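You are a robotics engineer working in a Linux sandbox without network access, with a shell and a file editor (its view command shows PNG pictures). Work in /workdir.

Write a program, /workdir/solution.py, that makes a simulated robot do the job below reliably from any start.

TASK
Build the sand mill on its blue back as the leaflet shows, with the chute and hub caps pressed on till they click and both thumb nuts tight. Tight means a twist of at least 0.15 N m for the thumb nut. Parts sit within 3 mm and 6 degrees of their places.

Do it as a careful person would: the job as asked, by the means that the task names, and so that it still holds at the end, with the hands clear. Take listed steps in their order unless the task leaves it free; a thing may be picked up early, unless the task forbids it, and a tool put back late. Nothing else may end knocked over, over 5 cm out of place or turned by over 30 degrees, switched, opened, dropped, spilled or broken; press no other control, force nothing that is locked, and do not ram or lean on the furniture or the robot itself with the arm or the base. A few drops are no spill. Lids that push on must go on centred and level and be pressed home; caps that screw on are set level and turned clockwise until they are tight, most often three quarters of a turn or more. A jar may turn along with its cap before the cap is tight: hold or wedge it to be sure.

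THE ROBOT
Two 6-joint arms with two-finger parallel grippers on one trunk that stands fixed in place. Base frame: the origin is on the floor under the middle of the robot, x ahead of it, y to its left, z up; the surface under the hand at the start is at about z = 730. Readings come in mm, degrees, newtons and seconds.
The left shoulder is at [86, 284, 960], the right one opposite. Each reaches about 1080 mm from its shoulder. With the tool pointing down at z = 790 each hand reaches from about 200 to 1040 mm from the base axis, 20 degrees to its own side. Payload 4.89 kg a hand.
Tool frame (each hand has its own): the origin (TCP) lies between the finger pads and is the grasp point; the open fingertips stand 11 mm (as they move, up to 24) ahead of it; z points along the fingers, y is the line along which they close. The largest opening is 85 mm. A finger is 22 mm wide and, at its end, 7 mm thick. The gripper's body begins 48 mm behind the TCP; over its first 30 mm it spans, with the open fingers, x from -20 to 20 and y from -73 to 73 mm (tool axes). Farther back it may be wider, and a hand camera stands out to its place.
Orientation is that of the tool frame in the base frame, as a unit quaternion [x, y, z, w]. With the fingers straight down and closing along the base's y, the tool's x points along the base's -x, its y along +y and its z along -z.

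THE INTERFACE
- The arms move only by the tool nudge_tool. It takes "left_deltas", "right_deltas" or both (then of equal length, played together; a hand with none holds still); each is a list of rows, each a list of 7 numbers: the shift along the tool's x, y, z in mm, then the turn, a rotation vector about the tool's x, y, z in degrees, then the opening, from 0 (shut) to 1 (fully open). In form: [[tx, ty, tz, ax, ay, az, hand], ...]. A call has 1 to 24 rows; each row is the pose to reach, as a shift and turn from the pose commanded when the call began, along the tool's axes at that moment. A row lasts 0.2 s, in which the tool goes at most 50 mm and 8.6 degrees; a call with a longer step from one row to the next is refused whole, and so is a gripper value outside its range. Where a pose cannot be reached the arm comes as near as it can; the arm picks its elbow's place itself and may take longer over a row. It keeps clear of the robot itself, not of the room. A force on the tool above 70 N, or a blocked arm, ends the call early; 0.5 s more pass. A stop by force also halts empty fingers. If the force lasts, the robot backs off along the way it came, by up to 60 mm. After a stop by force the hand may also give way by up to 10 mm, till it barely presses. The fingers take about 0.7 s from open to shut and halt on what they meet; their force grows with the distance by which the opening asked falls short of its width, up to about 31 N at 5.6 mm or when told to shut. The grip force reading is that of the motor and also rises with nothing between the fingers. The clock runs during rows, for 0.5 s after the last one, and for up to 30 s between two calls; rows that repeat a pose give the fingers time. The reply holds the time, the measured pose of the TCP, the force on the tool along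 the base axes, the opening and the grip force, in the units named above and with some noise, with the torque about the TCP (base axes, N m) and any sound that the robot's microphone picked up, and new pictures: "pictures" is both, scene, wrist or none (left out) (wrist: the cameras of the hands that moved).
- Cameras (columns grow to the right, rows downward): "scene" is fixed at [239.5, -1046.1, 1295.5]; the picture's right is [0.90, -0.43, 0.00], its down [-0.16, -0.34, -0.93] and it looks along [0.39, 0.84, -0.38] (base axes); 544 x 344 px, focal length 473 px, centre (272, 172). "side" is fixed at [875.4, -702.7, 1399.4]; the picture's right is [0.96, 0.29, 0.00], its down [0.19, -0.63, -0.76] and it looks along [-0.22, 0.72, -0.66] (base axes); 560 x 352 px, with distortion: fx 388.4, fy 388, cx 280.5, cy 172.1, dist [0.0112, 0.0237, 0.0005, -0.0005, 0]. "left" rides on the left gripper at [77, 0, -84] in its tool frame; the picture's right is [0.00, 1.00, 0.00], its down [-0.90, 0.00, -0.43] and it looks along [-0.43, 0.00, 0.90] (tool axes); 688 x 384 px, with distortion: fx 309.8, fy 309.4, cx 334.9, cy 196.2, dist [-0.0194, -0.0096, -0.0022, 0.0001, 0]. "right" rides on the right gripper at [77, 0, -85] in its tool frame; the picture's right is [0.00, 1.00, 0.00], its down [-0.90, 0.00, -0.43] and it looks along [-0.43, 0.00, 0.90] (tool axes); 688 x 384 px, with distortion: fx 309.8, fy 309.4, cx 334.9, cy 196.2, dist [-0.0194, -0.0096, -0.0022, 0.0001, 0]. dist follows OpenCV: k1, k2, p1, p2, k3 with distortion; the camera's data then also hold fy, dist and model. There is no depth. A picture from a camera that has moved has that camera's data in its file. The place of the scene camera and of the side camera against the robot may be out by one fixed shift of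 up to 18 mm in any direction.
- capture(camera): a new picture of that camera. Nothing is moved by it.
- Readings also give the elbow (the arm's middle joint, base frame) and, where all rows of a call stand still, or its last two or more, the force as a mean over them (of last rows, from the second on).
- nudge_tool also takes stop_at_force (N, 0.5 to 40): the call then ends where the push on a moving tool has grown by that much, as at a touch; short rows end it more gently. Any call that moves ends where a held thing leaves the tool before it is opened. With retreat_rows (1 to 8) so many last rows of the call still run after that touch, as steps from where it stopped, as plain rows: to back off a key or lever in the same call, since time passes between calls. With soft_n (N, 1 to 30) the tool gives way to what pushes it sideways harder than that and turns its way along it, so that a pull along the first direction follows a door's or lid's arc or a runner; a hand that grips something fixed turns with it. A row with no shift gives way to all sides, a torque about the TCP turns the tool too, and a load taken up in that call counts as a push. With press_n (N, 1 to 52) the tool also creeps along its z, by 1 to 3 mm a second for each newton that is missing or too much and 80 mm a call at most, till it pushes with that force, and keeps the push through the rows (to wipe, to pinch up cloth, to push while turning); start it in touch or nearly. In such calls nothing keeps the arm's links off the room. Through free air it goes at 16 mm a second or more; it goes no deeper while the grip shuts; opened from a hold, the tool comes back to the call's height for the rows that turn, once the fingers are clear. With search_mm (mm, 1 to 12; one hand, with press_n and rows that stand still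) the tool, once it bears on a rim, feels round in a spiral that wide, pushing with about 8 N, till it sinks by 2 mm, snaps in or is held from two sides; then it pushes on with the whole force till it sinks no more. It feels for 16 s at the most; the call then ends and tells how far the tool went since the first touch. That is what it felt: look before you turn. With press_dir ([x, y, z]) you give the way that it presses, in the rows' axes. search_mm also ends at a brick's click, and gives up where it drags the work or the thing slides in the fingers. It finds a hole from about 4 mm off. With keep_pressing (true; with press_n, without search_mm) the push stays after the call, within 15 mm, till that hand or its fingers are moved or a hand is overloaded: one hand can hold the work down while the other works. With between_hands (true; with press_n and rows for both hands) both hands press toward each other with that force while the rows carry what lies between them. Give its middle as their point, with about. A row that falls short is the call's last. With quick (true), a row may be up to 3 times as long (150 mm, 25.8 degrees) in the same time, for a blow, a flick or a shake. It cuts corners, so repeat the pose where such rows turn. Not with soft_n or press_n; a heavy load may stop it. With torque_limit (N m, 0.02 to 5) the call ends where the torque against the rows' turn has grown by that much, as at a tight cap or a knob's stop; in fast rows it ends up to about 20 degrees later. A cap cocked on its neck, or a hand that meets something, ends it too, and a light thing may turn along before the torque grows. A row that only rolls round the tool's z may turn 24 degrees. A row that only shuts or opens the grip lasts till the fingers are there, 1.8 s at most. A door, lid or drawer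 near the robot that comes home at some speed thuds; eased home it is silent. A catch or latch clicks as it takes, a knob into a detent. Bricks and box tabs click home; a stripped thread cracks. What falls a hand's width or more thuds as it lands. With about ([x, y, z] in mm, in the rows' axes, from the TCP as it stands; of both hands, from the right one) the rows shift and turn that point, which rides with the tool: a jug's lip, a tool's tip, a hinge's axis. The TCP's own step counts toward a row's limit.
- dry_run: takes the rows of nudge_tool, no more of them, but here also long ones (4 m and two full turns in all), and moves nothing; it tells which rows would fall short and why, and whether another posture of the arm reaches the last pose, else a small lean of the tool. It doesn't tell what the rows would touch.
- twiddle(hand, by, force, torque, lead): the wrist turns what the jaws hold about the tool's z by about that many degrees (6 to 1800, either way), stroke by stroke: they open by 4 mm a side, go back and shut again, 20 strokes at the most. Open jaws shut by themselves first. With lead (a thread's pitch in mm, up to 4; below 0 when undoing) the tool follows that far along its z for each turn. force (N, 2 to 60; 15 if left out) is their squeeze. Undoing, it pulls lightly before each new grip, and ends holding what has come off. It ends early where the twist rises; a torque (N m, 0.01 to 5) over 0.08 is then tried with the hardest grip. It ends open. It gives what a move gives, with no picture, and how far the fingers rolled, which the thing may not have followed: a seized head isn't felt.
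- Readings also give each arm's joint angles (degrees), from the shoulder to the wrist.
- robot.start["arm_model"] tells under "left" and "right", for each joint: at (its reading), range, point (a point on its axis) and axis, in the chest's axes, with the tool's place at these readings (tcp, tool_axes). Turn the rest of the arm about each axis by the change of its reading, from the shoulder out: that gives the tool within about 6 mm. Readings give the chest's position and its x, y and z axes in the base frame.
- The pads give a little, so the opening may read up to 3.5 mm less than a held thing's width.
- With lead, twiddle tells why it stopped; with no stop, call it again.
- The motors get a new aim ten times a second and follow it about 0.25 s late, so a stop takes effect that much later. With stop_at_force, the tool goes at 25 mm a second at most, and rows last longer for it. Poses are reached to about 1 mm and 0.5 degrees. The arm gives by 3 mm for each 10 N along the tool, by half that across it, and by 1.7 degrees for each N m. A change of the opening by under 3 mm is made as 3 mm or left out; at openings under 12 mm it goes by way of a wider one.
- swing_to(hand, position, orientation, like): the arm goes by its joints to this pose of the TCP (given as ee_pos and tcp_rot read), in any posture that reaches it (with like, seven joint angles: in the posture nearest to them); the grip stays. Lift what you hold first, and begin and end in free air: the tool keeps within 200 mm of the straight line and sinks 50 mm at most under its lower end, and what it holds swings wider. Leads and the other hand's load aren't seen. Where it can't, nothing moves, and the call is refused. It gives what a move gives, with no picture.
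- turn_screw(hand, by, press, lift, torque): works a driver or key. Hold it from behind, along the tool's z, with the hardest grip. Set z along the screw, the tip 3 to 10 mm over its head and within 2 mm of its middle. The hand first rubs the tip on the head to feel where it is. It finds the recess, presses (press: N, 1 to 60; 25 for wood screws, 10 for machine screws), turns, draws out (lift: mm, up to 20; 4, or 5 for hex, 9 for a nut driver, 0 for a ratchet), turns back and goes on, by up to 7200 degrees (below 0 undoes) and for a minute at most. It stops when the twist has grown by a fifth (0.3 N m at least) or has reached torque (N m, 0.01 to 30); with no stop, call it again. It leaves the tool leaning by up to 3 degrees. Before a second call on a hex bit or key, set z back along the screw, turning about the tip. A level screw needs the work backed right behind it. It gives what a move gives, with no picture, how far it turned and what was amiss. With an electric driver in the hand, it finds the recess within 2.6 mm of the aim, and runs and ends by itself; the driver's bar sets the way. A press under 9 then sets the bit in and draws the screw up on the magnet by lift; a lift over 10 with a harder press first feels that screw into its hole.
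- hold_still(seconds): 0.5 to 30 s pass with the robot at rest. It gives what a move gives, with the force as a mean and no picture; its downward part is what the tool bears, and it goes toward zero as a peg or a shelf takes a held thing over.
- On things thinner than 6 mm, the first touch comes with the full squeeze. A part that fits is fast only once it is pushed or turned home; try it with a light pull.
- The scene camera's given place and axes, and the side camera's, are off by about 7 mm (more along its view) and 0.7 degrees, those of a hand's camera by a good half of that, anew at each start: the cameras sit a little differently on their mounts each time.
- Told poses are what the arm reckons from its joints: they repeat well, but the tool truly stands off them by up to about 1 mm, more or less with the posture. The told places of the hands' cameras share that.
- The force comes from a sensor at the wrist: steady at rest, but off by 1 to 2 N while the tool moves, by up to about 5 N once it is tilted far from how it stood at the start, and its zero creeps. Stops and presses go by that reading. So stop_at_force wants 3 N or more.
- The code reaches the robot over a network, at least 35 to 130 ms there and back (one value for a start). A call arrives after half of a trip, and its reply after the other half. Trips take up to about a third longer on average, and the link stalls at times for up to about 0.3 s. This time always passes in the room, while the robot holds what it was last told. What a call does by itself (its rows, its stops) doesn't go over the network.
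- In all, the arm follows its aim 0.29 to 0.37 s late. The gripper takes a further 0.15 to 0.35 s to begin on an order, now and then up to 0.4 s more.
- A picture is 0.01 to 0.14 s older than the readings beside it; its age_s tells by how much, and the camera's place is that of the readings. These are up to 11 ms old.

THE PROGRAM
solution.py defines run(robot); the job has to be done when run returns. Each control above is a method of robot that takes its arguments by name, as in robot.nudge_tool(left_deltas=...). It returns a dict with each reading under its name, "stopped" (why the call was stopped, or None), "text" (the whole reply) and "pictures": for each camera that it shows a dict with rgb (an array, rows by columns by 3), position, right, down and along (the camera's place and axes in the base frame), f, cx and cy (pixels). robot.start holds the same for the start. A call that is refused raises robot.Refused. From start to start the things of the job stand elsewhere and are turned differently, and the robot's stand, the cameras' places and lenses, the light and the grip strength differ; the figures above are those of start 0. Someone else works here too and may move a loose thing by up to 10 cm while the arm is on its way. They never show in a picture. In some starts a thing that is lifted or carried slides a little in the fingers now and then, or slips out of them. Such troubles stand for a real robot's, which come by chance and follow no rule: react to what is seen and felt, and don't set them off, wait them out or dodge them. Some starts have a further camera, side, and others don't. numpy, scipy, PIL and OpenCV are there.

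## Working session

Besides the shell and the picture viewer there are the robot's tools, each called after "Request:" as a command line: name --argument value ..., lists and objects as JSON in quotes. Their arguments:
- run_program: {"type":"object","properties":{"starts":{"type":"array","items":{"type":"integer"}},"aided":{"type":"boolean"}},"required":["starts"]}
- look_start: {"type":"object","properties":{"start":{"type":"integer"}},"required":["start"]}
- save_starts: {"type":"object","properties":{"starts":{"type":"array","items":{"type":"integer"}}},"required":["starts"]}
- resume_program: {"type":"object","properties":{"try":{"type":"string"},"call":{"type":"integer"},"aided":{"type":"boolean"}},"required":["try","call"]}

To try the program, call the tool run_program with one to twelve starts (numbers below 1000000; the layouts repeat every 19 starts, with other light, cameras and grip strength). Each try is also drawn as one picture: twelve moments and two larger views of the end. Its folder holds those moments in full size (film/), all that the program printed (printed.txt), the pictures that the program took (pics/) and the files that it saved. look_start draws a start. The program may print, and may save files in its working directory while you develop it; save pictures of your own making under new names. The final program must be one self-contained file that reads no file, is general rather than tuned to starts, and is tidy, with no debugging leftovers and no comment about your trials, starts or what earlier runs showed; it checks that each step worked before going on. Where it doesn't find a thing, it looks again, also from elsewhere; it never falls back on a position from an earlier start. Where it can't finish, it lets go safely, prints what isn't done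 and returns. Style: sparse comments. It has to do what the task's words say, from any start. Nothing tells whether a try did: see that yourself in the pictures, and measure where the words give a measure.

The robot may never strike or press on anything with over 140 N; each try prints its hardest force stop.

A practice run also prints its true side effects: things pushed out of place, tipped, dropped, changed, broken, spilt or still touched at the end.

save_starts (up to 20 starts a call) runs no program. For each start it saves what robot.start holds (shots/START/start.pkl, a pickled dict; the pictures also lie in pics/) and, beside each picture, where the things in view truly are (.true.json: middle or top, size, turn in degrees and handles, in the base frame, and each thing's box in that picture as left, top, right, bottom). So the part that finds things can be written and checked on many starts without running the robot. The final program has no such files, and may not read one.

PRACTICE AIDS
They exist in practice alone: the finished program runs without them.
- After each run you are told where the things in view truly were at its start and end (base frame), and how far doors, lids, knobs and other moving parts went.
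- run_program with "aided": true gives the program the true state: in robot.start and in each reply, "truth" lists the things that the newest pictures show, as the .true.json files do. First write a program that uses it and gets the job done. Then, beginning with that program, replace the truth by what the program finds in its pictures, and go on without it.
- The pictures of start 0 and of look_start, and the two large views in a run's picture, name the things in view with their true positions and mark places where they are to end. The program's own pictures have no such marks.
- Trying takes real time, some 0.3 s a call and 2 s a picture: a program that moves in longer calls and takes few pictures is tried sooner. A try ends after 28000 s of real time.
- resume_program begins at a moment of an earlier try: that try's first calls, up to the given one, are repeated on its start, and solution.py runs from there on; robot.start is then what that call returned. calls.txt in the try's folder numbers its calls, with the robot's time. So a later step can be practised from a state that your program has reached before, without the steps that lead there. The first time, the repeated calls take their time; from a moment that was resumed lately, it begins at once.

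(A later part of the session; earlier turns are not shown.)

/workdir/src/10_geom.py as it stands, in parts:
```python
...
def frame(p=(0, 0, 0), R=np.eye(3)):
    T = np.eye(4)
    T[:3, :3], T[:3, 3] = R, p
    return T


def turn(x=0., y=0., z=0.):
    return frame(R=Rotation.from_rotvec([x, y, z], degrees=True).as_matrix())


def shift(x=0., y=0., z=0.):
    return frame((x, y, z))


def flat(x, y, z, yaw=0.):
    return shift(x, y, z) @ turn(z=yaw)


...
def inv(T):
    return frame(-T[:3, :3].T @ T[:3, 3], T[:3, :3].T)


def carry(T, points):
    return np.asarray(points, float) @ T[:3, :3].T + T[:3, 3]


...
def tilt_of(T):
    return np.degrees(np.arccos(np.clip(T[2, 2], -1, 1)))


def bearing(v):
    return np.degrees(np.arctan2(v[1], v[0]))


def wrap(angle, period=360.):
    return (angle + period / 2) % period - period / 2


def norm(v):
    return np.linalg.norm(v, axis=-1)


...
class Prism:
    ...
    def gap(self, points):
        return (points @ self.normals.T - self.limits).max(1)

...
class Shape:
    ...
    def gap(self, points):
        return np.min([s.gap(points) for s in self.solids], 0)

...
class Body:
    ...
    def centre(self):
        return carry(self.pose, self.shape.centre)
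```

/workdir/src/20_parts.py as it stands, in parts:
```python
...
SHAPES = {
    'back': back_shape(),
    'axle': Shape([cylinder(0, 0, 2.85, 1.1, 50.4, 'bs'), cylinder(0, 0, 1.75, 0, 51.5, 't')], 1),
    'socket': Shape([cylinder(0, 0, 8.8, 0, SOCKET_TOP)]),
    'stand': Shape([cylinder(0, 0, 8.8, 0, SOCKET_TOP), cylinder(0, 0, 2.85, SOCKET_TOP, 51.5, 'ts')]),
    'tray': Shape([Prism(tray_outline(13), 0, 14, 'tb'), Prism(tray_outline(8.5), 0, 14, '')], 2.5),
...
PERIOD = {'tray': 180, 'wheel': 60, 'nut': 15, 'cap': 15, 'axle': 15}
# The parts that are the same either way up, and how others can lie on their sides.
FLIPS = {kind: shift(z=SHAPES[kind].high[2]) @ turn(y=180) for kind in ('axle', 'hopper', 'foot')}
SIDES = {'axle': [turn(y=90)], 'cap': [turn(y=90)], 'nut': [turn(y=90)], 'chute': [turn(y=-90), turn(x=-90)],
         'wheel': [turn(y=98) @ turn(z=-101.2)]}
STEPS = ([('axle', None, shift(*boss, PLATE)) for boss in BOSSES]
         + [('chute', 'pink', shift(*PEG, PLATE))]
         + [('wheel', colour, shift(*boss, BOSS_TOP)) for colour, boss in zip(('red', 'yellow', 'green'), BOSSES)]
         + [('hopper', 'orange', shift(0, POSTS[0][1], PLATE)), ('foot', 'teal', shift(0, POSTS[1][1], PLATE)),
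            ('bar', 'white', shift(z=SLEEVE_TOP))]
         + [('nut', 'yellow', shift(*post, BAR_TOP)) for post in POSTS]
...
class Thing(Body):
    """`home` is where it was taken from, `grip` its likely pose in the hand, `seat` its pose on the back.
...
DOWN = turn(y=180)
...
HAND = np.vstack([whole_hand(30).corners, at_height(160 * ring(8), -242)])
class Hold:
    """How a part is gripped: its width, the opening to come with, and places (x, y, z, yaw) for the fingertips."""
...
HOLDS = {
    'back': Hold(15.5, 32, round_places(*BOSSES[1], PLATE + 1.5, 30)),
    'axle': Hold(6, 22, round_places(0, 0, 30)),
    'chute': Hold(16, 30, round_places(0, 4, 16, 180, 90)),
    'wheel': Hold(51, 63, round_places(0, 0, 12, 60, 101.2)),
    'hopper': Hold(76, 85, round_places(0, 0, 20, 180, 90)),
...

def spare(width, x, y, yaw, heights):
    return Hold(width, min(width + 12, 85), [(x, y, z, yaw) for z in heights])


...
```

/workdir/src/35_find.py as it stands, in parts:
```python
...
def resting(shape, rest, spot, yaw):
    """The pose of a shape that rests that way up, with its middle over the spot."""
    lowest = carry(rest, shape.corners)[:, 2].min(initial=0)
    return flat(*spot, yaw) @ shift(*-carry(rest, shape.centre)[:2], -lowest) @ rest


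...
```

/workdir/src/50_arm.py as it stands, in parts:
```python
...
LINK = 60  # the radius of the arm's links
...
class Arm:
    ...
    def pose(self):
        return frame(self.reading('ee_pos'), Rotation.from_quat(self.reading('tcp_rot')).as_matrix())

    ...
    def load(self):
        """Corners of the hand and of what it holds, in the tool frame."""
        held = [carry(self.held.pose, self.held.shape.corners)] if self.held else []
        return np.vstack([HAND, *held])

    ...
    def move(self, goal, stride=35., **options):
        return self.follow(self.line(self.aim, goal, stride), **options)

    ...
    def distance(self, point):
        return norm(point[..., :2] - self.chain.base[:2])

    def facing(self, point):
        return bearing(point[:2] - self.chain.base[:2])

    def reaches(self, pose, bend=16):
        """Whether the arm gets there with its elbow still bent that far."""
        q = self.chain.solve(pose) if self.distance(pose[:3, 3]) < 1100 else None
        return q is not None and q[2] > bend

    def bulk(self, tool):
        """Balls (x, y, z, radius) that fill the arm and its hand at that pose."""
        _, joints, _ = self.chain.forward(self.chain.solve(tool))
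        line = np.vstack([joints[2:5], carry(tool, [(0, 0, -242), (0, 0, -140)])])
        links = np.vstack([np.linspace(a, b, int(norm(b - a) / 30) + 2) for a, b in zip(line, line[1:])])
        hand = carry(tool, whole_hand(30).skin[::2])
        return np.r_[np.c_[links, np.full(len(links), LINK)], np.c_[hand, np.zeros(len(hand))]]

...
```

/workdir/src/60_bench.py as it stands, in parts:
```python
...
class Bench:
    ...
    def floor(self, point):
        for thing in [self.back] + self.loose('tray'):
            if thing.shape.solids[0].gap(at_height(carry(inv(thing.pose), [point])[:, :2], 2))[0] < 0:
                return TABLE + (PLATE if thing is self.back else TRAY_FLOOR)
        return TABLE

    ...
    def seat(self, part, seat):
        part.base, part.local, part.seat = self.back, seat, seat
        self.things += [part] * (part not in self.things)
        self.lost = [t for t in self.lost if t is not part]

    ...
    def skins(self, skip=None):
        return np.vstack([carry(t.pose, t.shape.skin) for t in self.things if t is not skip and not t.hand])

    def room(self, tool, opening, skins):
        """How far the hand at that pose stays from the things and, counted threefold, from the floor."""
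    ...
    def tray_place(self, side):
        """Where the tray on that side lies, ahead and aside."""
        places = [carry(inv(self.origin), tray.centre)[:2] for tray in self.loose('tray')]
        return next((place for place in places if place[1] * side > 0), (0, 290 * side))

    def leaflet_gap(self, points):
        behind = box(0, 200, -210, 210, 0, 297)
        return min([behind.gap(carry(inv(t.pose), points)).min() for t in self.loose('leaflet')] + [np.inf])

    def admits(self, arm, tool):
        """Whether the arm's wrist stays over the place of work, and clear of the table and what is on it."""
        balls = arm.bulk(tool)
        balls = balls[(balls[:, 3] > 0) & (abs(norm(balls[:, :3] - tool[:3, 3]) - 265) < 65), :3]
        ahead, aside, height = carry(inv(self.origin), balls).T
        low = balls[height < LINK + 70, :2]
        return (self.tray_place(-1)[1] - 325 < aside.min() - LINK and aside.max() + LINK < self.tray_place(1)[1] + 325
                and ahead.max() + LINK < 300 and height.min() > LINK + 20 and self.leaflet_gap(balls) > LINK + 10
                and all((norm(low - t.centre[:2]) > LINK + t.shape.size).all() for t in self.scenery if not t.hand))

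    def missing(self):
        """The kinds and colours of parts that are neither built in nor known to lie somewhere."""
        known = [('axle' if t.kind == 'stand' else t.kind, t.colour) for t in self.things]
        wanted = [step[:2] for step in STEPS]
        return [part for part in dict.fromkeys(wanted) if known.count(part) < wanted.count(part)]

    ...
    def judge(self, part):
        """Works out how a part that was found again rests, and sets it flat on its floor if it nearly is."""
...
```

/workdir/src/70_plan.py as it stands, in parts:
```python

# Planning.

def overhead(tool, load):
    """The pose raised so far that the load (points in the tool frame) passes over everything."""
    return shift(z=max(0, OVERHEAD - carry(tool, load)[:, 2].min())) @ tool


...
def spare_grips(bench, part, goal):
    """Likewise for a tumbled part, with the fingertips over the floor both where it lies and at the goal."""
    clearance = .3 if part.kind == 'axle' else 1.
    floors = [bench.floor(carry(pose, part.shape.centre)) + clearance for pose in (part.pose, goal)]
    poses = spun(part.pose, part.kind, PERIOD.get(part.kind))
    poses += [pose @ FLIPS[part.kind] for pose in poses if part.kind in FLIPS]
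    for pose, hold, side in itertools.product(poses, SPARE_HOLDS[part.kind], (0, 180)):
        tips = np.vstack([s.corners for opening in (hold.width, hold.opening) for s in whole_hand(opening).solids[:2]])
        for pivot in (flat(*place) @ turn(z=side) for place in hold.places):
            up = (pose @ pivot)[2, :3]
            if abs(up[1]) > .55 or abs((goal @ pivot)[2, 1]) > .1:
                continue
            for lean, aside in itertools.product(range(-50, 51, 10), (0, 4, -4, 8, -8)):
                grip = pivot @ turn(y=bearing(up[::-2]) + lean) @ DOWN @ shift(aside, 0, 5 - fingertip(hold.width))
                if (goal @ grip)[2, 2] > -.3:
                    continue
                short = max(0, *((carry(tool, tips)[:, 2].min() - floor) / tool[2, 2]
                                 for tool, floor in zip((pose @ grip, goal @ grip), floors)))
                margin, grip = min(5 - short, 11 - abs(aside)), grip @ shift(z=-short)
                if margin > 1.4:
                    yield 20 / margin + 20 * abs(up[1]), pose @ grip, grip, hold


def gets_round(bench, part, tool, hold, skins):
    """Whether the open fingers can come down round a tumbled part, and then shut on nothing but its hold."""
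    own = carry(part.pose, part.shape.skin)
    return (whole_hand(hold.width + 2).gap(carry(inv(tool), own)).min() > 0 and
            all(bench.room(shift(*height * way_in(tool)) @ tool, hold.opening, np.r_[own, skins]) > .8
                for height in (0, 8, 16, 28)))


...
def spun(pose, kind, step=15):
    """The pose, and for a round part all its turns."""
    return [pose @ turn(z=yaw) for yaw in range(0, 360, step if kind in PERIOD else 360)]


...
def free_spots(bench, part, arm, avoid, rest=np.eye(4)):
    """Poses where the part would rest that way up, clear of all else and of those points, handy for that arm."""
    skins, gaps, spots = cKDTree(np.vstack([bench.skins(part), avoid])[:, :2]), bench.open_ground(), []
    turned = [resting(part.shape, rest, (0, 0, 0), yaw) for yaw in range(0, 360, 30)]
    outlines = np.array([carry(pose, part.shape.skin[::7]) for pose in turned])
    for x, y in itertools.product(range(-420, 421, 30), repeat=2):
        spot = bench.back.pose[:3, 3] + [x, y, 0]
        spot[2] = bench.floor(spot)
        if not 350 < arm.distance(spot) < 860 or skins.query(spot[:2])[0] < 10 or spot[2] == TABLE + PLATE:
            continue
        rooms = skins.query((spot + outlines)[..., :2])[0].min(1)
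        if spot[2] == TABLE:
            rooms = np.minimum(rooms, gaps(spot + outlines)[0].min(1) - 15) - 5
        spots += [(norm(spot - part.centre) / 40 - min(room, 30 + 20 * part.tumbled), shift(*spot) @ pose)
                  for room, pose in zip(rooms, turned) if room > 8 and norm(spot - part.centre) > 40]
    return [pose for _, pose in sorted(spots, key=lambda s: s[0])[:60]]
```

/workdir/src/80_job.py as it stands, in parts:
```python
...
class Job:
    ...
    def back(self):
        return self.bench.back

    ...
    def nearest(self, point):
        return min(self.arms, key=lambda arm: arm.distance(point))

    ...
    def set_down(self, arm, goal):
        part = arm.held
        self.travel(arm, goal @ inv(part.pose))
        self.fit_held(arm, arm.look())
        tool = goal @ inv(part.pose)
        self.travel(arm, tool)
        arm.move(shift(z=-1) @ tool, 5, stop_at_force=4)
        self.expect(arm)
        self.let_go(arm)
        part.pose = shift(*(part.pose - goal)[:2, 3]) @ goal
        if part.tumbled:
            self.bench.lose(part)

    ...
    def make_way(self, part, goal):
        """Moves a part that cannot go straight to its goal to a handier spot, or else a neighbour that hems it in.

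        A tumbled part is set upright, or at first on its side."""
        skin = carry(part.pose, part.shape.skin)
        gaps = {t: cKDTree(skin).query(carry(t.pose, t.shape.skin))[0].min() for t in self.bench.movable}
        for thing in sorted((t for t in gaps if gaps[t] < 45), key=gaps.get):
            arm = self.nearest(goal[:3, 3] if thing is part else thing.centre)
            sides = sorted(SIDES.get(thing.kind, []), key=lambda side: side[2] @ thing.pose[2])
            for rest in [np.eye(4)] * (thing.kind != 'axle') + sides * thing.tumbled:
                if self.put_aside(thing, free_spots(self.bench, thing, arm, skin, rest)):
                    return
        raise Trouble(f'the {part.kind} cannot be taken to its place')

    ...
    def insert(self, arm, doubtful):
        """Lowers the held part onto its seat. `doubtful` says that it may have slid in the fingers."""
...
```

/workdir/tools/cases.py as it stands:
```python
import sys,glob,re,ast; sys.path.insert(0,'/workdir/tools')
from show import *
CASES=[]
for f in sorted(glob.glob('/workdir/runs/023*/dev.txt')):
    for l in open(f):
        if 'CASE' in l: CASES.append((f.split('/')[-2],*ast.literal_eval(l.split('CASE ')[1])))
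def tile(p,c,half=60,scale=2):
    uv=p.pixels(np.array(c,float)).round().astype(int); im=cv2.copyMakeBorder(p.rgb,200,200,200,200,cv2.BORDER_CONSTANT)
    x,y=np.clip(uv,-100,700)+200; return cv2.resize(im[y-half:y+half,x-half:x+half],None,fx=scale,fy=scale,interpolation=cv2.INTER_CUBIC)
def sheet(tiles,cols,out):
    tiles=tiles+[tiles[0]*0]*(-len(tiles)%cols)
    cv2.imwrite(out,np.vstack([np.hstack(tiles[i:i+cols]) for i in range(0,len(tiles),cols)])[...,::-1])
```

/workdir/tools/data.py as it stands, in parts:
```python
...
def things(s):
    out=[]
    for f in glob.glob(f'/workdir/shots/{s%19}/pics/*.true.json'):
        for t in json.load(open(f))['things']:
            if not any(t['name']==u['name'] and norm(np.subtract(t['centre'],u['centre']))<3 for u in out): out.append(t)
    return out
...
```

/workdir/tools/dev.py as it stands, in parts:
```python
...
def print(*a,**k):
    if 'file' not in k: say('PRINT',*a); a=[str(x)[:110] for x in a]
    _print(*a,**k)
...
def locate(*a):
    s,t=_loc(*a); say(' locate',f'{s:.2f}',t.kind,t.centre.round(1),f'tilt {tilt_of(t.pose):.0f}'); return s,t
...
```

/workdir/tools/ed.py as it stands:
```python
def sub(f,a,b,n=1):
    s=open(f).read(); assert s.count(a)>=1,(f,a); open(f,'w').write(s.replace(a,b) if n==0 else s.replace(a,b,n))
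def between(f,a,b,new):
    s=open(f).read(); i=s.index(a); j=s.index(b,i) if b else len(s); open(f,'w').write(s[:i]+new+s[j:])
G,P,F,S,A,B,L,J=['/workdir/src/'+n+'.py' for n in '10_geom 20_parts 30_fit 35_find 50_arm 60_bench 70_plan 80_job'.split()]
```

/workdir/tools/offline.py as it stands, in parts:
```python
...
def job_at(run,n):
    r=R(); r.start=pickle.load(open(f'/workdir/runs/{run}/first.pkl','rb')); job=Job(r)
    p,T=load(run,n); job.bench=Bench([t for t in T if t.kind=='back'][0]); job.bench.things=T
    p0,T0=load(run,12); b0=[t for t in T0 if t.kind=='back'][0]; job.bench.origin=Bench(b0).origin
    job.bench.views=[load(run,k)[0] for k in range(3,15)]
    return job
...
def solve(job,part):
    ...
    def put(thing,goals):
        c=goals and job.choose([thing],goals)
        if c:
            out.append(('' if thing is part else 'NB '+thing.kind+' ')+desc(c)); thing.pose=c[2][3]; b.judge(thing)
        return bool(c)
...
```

```bash
cd /workdir && cat > /tmp/t4.py <<'E'
import sys; sys.path.insert(0,'/workdir/tools')
from offline import *
from collections import Counter
loc=pickle.load(open('/tmp/loc.pkl','rb'))
def why(b,arm,tool,hold,skins):
    if b.room(tool,hold.opening,skins)<=.8: return 'room'
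    if not arm.reaches(tool): return 'reach'
    if tool[2,2]>-.82 and not b.admits(arm,tool):
        balls = arm.bulk(tool); balls = balls[(balls[:, 3] > 0) & (abs(norm(balls[:, :3] - tool[:3, 3]) - 265) < 65), :3]
        ahead, aside, height = carry(inv(b.origin), balls).T
        return 'a-low' if height.min()<80 else 'a-ahead' if ahead.max()>240 else 'a-leaf' if b.leaflet_gap(balls)<70 else 'a-side' if not(b.tray_place(-1)[1] - 265 < aside.min() and aside.max() < b.tray_place(1)[1] + 265) else 'a-things'
    if not arm.reaches(overhead(tool,HAND)): return 'over'
    return 'ok'
for i in map(int,sys.argv[1:]):
    run,kind,col,n0,n1,spot,tr=CASES[i]; job=job_at(run,n0); b=job.bench
    if i in loc: part=Thing(kind,col,loc[i])
    else: part=locate([load(run,n)[0] for n in range(n0+1,n1+1)],kind,col,np.array(tr['centre']),b.scenery)[1]
    b.judge(part); b.things.append(part); seat=b.back.pose@[s for k,c,s in STEPS if k==part.kind][0]; skins=b.skins(part)
    arm=job.nearest(seat[:3,3]); rest=np.eye(4) if tilt_of(part.pose)<125 else SIDES[kind][0]
    goals=spun(seat,kind) if kind=='axle' else free_spots(b,part,arm,carry(part.pose,part.shape.skin),rest)
    print(i,kind,part.centre.round(),'goals',len(goals),np.unique(np.array([carry(g,part.shape.centre) for g in goals]).round(),axis=0).tolist()[:6],[round(a.distance(part.centre)) for a in job.arms])
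    ch=sorted(spare_grips(b,part,goals[0]),key=lambda c:c[0])[:150:1]
    for arm in job.arms:
        take=[why(b,arm,c[1],c[3],skins) if gets_round(b,part,c[1],c[3],skins) else 'round' for c in ch]
        ok=[c for c,t in zip(ch,take) if t=='ok']
        print('  ',arm.hand[0],len(ch),dict(Counter(take)),'goal leans',sorted({round(tilt_of(goals[0]@c[2]@DOWN)) for c in ok}),dict(Counter(why(b,arm,g@c[2],c[3],skins) for c in ok[:3] for g in goals)))
E
OMP_NUM_THREADS=1 python3 /tmp/t4.py 0 5 16 9 12 34 45 47 2>&1 | cut -c1-260
```

```text
0 cap [682. 183. 741.] goals 60 [[706.0, 292.0, 739.0], [736.0, 292.0, 739.0], [766.0, 292.0, 739.0], [826.0, 142.0, 735.0], [856.0, 112.0, 735.0], [856.0, 142.0, 735.0]] [665, 867]
   l 4 {'ok': 4} goal leans [66] {'room': 150, 'a-low': 16, 'a-things': 6, 'reach': 8}
   r 4 {'ok': 4} goal leans [66] {'room': 150, 'a-low': 12, 'reach': 18}
5 axle [771. 212. 733.] goals 24 [[711.0, 83.0, 761.0]] [740, 951]
   l 24 {'ok': 16, 'round': 8} goal leans [70] {'a-things': 21, 'reach': 15, 'room': 31, 'a-low': 5}
   r 24 {'reach': 16, 'round': 8} goal leans [] {}
16 axle [735. 203. 737.] goals 24 [[792.0, 7.0, 761.0]] [708, 919]
   l 24 {'ok': 24} goal leans [70] {'reach': 22, 'a-low': 7, 'room': 42, 'a-things': 1}
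   r 24 {'reach': 12, 'ok': 12} goal leans [70] {'room': 42, 'a-low': 6, 'reach': 16, 'a-things': 8}
9 wheel [783. 141. 754.] goals 60 [[796.0, 292.0, 749.0], [826.0, 292.0, 749.0], [856.0, 112.0, 745.0], [856.0, 142.0, 745.0], [856.0, 172.0, 745.0]] [775, 915]
   l 80 {'round': 14, 'reach': 64, 'over': 2} goal leans [] {}
   r 80 {'round': 14, 'reach': 66} goal leans [] {}
12 foot [ 787. -138.  745.] goals 60 [[676.0, -278.0, 754.0], [676.0, -248.0, 754.0], [676.0, -218.0, 754.0], [676.0, -188.0, 754.0], [676.0, -158.0, 754.0], [676.0, -38.0, 750.0]] [916, 780]
   l 142 {'round': 142} goal leans [] {}
   r 142 {'round': 142} goal leans [] {}
34 nut [ 798. -126.  744.] goals 60 [[654.0, -116.0, 742.0], [654.0, -86.0, 742.0], [684.0, -386.0, 746.0], [684.0, -116.0, 742.0], [714.0, -386.0, 746.0], [834.0, -386.0, 746.0]] [918, 795]
   l 48 {'ok': 13, 'round': 20, 'reach': 15} goal leans [70] {'a-low': 6, 'room': 168, 'reach': 6}
   r 48 {'ok': 28, 'round': 20} goal leans [70] {'a-low': 10, 'room': 168, 'a-side': 2}
45 cap [741. -20. 742.] goals 60 [[793.0, 281.0, 745.0], [823.0, 281.0, 745.0], [823.0, 431.0, 745.0], [853.0, 281.0, 745.0], [853.0, 431.0, 745.0], [883.0, 191.0, 741.0]] [810, 790]
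   l 48 {'reach': 2, 'ok': 21, 'round': 22, 'over': 3} goal leans [70, 71] {'room': 160, 'a-side': 6, 'reach': 10, 'a-low': 4}
   r 48 {'ok': 26, 'round': 22} goal leans [69, 70, 71] {'room': 170, 'reach': 10}
47 chute [ 743. -112.  741.] goals 60 [[763.0, 281.0, 751.0], [793.0, 281.0, 751.0], [823.0, 281.0, 751.0], [823.0, 431.0, 751.0], [853.0, 281.0, 751.0], [853.0, 311.0, 751.0]] [866, 750]
   l 0 {} goal leans [] {}
   r 0 {} goal leans [] {}
```

```bash
cd /workdir && python3 - <<'E'
import sys; sys.path.insert(0,'/workdir/tools')
from offline import *
loc=pickle.load(open('/tmp/loc.pkl','rb'))
for i in (6,19,47,11,39,12,27,40,55): print(i,CASES[i][1],loc[i][2,:3].round(2),round(bearing(loc[i][2])))
# stable side rests from the outline's hull
from scipy.spatial import ConvexHull
for kind in ('chute','hopper','foot'):
    P=SHAPES[kind].corners[:,:2]; h=ConvexHull(P); c={'chute':np.array([1.9,-3.2]),'hopper':np.array([0,8.]),'foot':np.array([0,-8.])}[kind]
    for (a,b),e in zip(h.simplices,h.equations):
        t=(c-P[a])@(P[b]-P[a])/norm(P[b]-P[a])**2
        if -.1<t<1.1 and norm(P[b]-P[a])>5: print(kind,'up bearing',round(bearing(-e[:2])),'t',round(t,2),'len',round(norm(P[b]-P[a])))
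E
grep -n "true.*foot" runs/022_start82/dev.txt | head -4 | cut -c1-150
```

```text
6 chute [ 0. -1.  0.] -90
19 chute [ 1.   -0.01 -0.  ] -1
47 chute [0.64 0.77 0.01] 50
11 hopper [ 0.36  0.93 -0.  ] 69
39 hopper [-0.   -0.34 -0.94] -90
12 foot [ 0. -1.  0.] -90
27 foot [ 0.16 -0.99 -0.01] -81
40 foot [ 0.    0.97 -0.26] 90
55 foot [-0.17  0.98  0.02] 100
chute up bearing -168 t 0.3 len 32
chute up bearing 0 t 0.71 len 16
chute up bearing -90 t 0.62 len 16
chute up bearing 50 t 0.83 len 26
hopper up bearing -177 t 0.72 len 33
hopper up bearing -3 t 0.72 len 33
hopper up bearing -90 t 0.5 len 72
hopper up bearing 69 t 0.96 len 28
hopper up bearing 90 t 0.5 len 16
hopper up bearing 111 t 0.96 len 28
foot up bearing 90 t 0.5 len 111
foot up bearing -90 t 0.5 len 64
126:[180 t311 r445]   ~true p54 mill foot [743.0, -241.0, 755.0] yaw -33.0 tilt 90 [734.0, 777.0]
142:[194 t328 r472]    ~true p58 mill foot [746.0, -238.0, 755.0] yaw -37.0 tilt 81 [734.0, 776.0]
152:[205 t348 r499]   ~true p60 mill foot [757.0, -235.0, 753.0] yaw -45.0 tilt 85 [734.0, 771.0]
```

```bash
cd /workdir && cat > /tmp/e6.py <<'E'
exec(open('tools/ed.py').read())
between(P,"# The parts that are the same either way up","STEPS = ",'''# The parts that are the same either way up.
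FLIPS = {kind: shift(z=SHAPES[kind].high[2]) @ turn(y=180) for kind in ('axle', 'hopper', 'foot')}
# How to set a tumbled part down, the best way first: upright, aslant so that it tips upright, or on a handier side.
RESTS = {'axle': [turn(y=90)], 'bar': [turn()], 'chute': [turn(), turn(y=-90), turn(x=-90)],
         'cap': [turn(), turn(y=25), turn(y=90)], 'nut': [turn(), turn(y=20), turn(y=90)],
         'wheel': [turn(y=tilt) @ turn(z=-101.2) for tilt in (0, 30, 98)],
         'hopper': [turn(), turn(y=-90), turn(x=-90)], 'foot': [turn(), turn(x=90), turn(y=60) @ turn(x=90)]}
''')
between(P,"def spare(",None,'''def across(width, x, y, yaw, heights):
    return Hold(width, min(width + 12, 85), [flat(x, y, z, yaw) for z in heights])


def endwise(height, *spots):
    return Hold(height, height + 12, [shift(x, y, height / 2) @ turn(x=90) for x, y in spots])


# Holds for tumbled parts. Their places are frames that have to lie between the pads, which shut along y.
SPARE_HOLDS = {
    'axle': [across(6, 0, 0, 0, (26, 36, 46))],
    'chute': [endwise(33.7, (0, -6), (6, 0), (-6, 0))]
    + [across(*hold, (5, 17, 29)) for hold in ((16, 0, 2, 90), (16, -3, 0, 0), (32, 5, -8.2, 0), (2.7, 11, -19, 114))],
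    'wheel': [across(51, 0, 0, 101.2, (8, 20))],
    'hopper': [endwise(40.6, (0, 0), (22, 10))]
    + [across(*hold, (6, 20, 34)) for hold in ((76, 0, 0, 90), (13.8, 31, 0, 0))],
    'foot': [endwise(40.6, (0, -11.5))]
    + [across(*hold, (6, 20, 34)) for hold in ((76, 0, 0, 90), (13.8, 31, 0, 90), (4.8, 0, -11.55, 0))],
    'bar': [across(14.8, x, y, yaw, (3,)) for x, y, _, yaw in HOLDS['bar'].places[::2]],
    'nut': [across(25.5, 0, 0, 0, (9,))],
    'cap': [across(21.6, 0, 0, 0, (4.5,))],
}
''')
sub(L,"(flat(*place) @ turn(z=side) for place in hold.places)","(place @ turn(z=side) for place in hold.places)")
sub(L,"(0, 4, -4, 8, -8)","range(-9, 10, 3)")
sub(L,"# Planning.\n","# Planning.\n\nDROP = 6  # how high over the floor a tumbled part may be when the fingers touch down\n\n")
sub(L,"""    turned = [resting(part.shape, rest, (0, 0, 0), yaw) for yaw in range(0, 360, 30)]
""","""    turned = [resting(part.shape, rest, (0, 0, DROP * part.tumbled), yaw) for yaw in range(0, 360, 30)]
    if rest[2, 2] < .5:  # a part on its side is taken from the top's end, which has to face the arm
        turned = [pose for pose in turned if abs(wrap(bearing(-pose[:2, 2]) - arm.facing(part.centre))) < 62]
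""")
sub(J,"arm.move(shift(z=-1) @ tool, 5, stop_at_force=4)","arm.move(shift(z=-1 - DROP * part.tumbled) @ tool, 5, stop_at_force=4)")
sub(J,"""            sides = sorted(SIDES.get(thing.kind, []), key=lambda side: side[2] @ thing.pose[2])
            for rest in [np.eye(4)] * (thing.kind != 'axle') + sides * thing.tumbled:
""","""            for rest in RESTS[thing.kind] if thing.tumbled else [turn()]:
""")
between(B,"        low = balls[height < LINK + 70","    def missing(",'''        if (aside.min() - LINK < self.tray_place(-1)[1] - 325 or aside.max() + LINK > self.tray_place(1)[1] + 325
                or ahead.max() + LINK > 300 or height.min() < LINK + 15 or self.leaflet_gap(balls) < LINK + 10):
            return False
        return all(t.shape.gap(carry(inv(t.pose), balls)).min() > LINK + 5 for t in self.things if not t.hand
                   and height.min() < LINK + 70 and norm(balls - t.centre).min() < LINK + t.shape.size + 5)

''')
O='/workdir/tools/offline.py'
sub(O,"thing.pose=c[2][3]; b.judge(thing)","g=c[2][3]; f=b.floor(carry(g,thing.shape.centre)); r=np.eye(4) if tilt_of(g)<40 else turn(x=90) if thing.kind=='foot' else frame(R=g[:3,:3]); thing.pose=resting(thing.shape,r,[*carry(g,thing.shape.centre)[:2],f],0); b.judge(thing)")
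E
python3 /tmp/e6.py; export OMP_NUM_THREADS=1 OPENBLAS_NUM_THREADS=1; timeout 550 python3 tools/offline.py $(seq 0 27) > /tmp/o1.txt 2>&1 & timeout 550 python3 tools/offline.py $(seq 28 55) > /tmp/o2.txt 2>&1; wait; cat /tmp/o1.txt /tmp/o2.txt | cut -c1-200
```

```text
0 cap tilt 86 ['l w21.6 lean 20>66 to tilt 0', 'ok'] 1s
1 axle tilt 90 ['SEAT l w6 lean 20>70 to tilt 0'] 2s
3 axle tilt 90 ['SEAT l w6 lean 20>70 to tilt 0'] 2s
5 axle tilt 90 ['SEAT l w6 lean 20>70 to tilt 0'] 1s
6 chute tilt 90 ['r w2.7 lean 38>60 to tilt 0', 'ok'] 4s
7 bar tilt 4 ['SEAT r w14.8 lean 2>4 to tilt 0'] 0s
8 wheel tilt 98 ['l w51 lean 40>58 to tilt 0', 'ok'] 5s
9 wheel tilt 97 ['l w51 lean 20>47 to tilt 30', 'ok'] 8s
11 hopper tilt 90 ['l w40.6 lean 30>39 to tilt 90', 'l w40.6 lean 0>0 to tilt 90', 'l w40.6 lean 0>0 to tilt 90', 'l w40.6 lean 0>0 to tilt 90', 'LOOP'] 25s
12 foot tilt 90 ['FAIL'] 5s
14 axle tilt 90 ['l w6 lean 0>0 to tilt 90', 'SEAT l w6 lean 30>60 to tilt 0'] 4s
15 cap tilt 155 ['l w21.6 lean 10>55 to tilt 90', 'l w21.6 lean 20>70 to tilt 0', 'ok'] 6s
16 axle tilt 90 ['SEAT l w6 lean 30>60 to tilt 0'] 3s
18 axle tilt 90 ['SEAT l w6 lean 30>60 to tilt 0'] 3s
19 chute tilt 90 ['r w32 lean 30>60 to tilt 0', 'ok'] 5s
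21 bar tilt 7 ['SEAT r w14.8 lean 7>1 to tilt 0'] 1s
22 nut tilt 178 ['r w25.5 lean 20>69 to tilt 90', 'r w25.5 lean 50>40 to tilt 0', 'ok'] 5s
23 wheel tilt 7 ['l w51 lean 4>6 to tilt 0', 'ok'] 2s
25 wheel tilt 16 ['l w51 lean 12>4 to tilt 0', 'ok'] 2s
26 hopper tilt 13 ['r w76 lean 14>1 to tilt 0', 'ok'] 7s
27 foot tilt 89 ['r w40.6 lean 50>61 to tilt 90', 'r w76 lean 50>40 to tilt 0', 'ok'] 12s
28 axle tilt 90 ['SEAT r w6 lean 40>50 to tilt 0'] 1s
29 cap tilt 180 ['l w21.6 lean 40>50 to tilt 90', 'r w21.6 lean 20>70 to tilt 0', 'ok'] 13s
30 axle tilt 90 ['SEAT r w6 lean 20>70 to tilt 0'] 2s
31 cap tilt 21 ['r w21.6 lean 5>20 to tilt 0', 'ok'] 2s
32 axle tilt 90 ['SEAT l w6 lean 20>70 to tilt 0'] 2s
34 nut tilt 180 ['r w25.5 lean 30>60 to tilt 90', 'r w25.5 lean 40>50 to tilt 0', 'ok'] 8s
35 bar tilt 13 ['SEAT r w14.8 lean 14>18 to tilt 0'] 1s
36 nut tilt 36 ['r w25.5 lean 10>26 to tilt 0', 'ok'] 2s
38 wheel tilt 22 ['r w51 lean 22>0 to tilt 0', 'ok'] 3s
39 hopper tilt 20 ['r w76 lean 0>20 to tilt 0', 'ok'] 2s
40 foot tilt 75 ['l w13.8 lean 30>45 to tilt 0', 'ok'] 7s
42 axle tilt 90 ['l w6 lean 0>0 to tilt 90', 'SEAT l w6 lean 20>70 to tilt 0'] 2s
44 axle tilt 90 ['SEAT l w6 lean 20>70 to tilt 0'] 1s
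45 cap tilt 179 ['l w21.6 lean 20>69 to tilt 90', 'l w21.6 lean 30>60 to tilt 0', 'ok'] 6s
46 axle tilt 90 ['SEAT l w6 lean 20>70 to tilt 0'] 1s
47 chute tilt 90 ['l w33.7 lean 0>50 to tilt 90', 'l w32 lean 30>60 to tilt 0', 'ok'] 7s
48 nut tilt 179 ['l w25.5 lean 20>70 to tilt 90', 'l w25.5 lean 40>50 to tilt 0', 'ok'] 6s
51 wheel tilt 98 ['l w51 lean 50>48 to tilt 0', 'ok'] 4s
52 wheel tilt 4 ['l w51 lean 0>4 to tilt 0', 'ok'] 2s
55 foot tilt 89 ['r w76 lean 41>49 to tilt 0', 'ok'] 8s
```

```bash
cd /workdir && python3 - <<'E'
exec(open('tools/ed.py').read())
sub(P,"'hopper': [turn(), turn(y=-90), turn(x=-90)]","'hopper': [turn(), turn(x=-90), turn(y=-90)]")
sub(P,"""    'hopper': [endwise(40.6, (0, 0), (22, 10))]
    + [across(*hold, (6, 20, 34)) for hold in ((76, 0, 0, 90), (13.8, 31, 0, 0))],""","""    'hopper': [endwise(40.6, (0, 0), (22, 10)), across(76, 0, 0, 90, (6, 20, 34))],""")
sub(L,"range(-50, 51, 10), range","range(-60, 61, 10), range")
E
export OMP_NUM_THREADS=1 OPENBLAS_NUM_THREADS=1; python3 tools/offline.py 11 39 & python3 tools/offline.py 12 27; wait
```

```text
12 foot tilt 90 ['r w40.6 lean 60>60 to tilt 90', 'r w13.8 lean 60>30 to tilt 0', 'ok'] 16s
11 hopper tilt 90 ['l w40.6 lean 30>39 to tilt 90', 'l w40.6 lean 40>50 to tilt 90', 'l w76 lean 60>30 to tilt 0', 'ok'] 26s
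39 hopper tilt 20 ['r w76 lean 0>20 to tilt 0', 'ok'] 2s
27 foot tilt 89 ['r w40.6 lean 50>61 to tilt 90', 'r w76 lean 60>30 to tilt 0', 'ok'] 13s
```

```bash
cd /workdir && cat tools/mk.sh && wc -l src/*.py && ls runs | tail -20
```

```text
#!/bin/bash
# mk.sh extra files... -> solution.py
cd /workdir; cat src/*.py "$@" > solution.py; python3 -m py_compile solution.py
   230 src/10_geom.py
   197 src/20_parts.py
   183 src/30_fit.py
   392 src/35_find.py
   230 src/50_arm.py
   220 src/60_bench.py
   204 src/70_plan.py
   733 src/80_job.py
  2389 total
020_start76
020_start77
020_start78
020_start79
020_start81
020_start82
020_start83
020_start84
021_start84
022_start76
022_start77
022_start82
023_start85
023_start86
023_start87
023_start88
024_start78
024_start89
024_start90
024_start98
```

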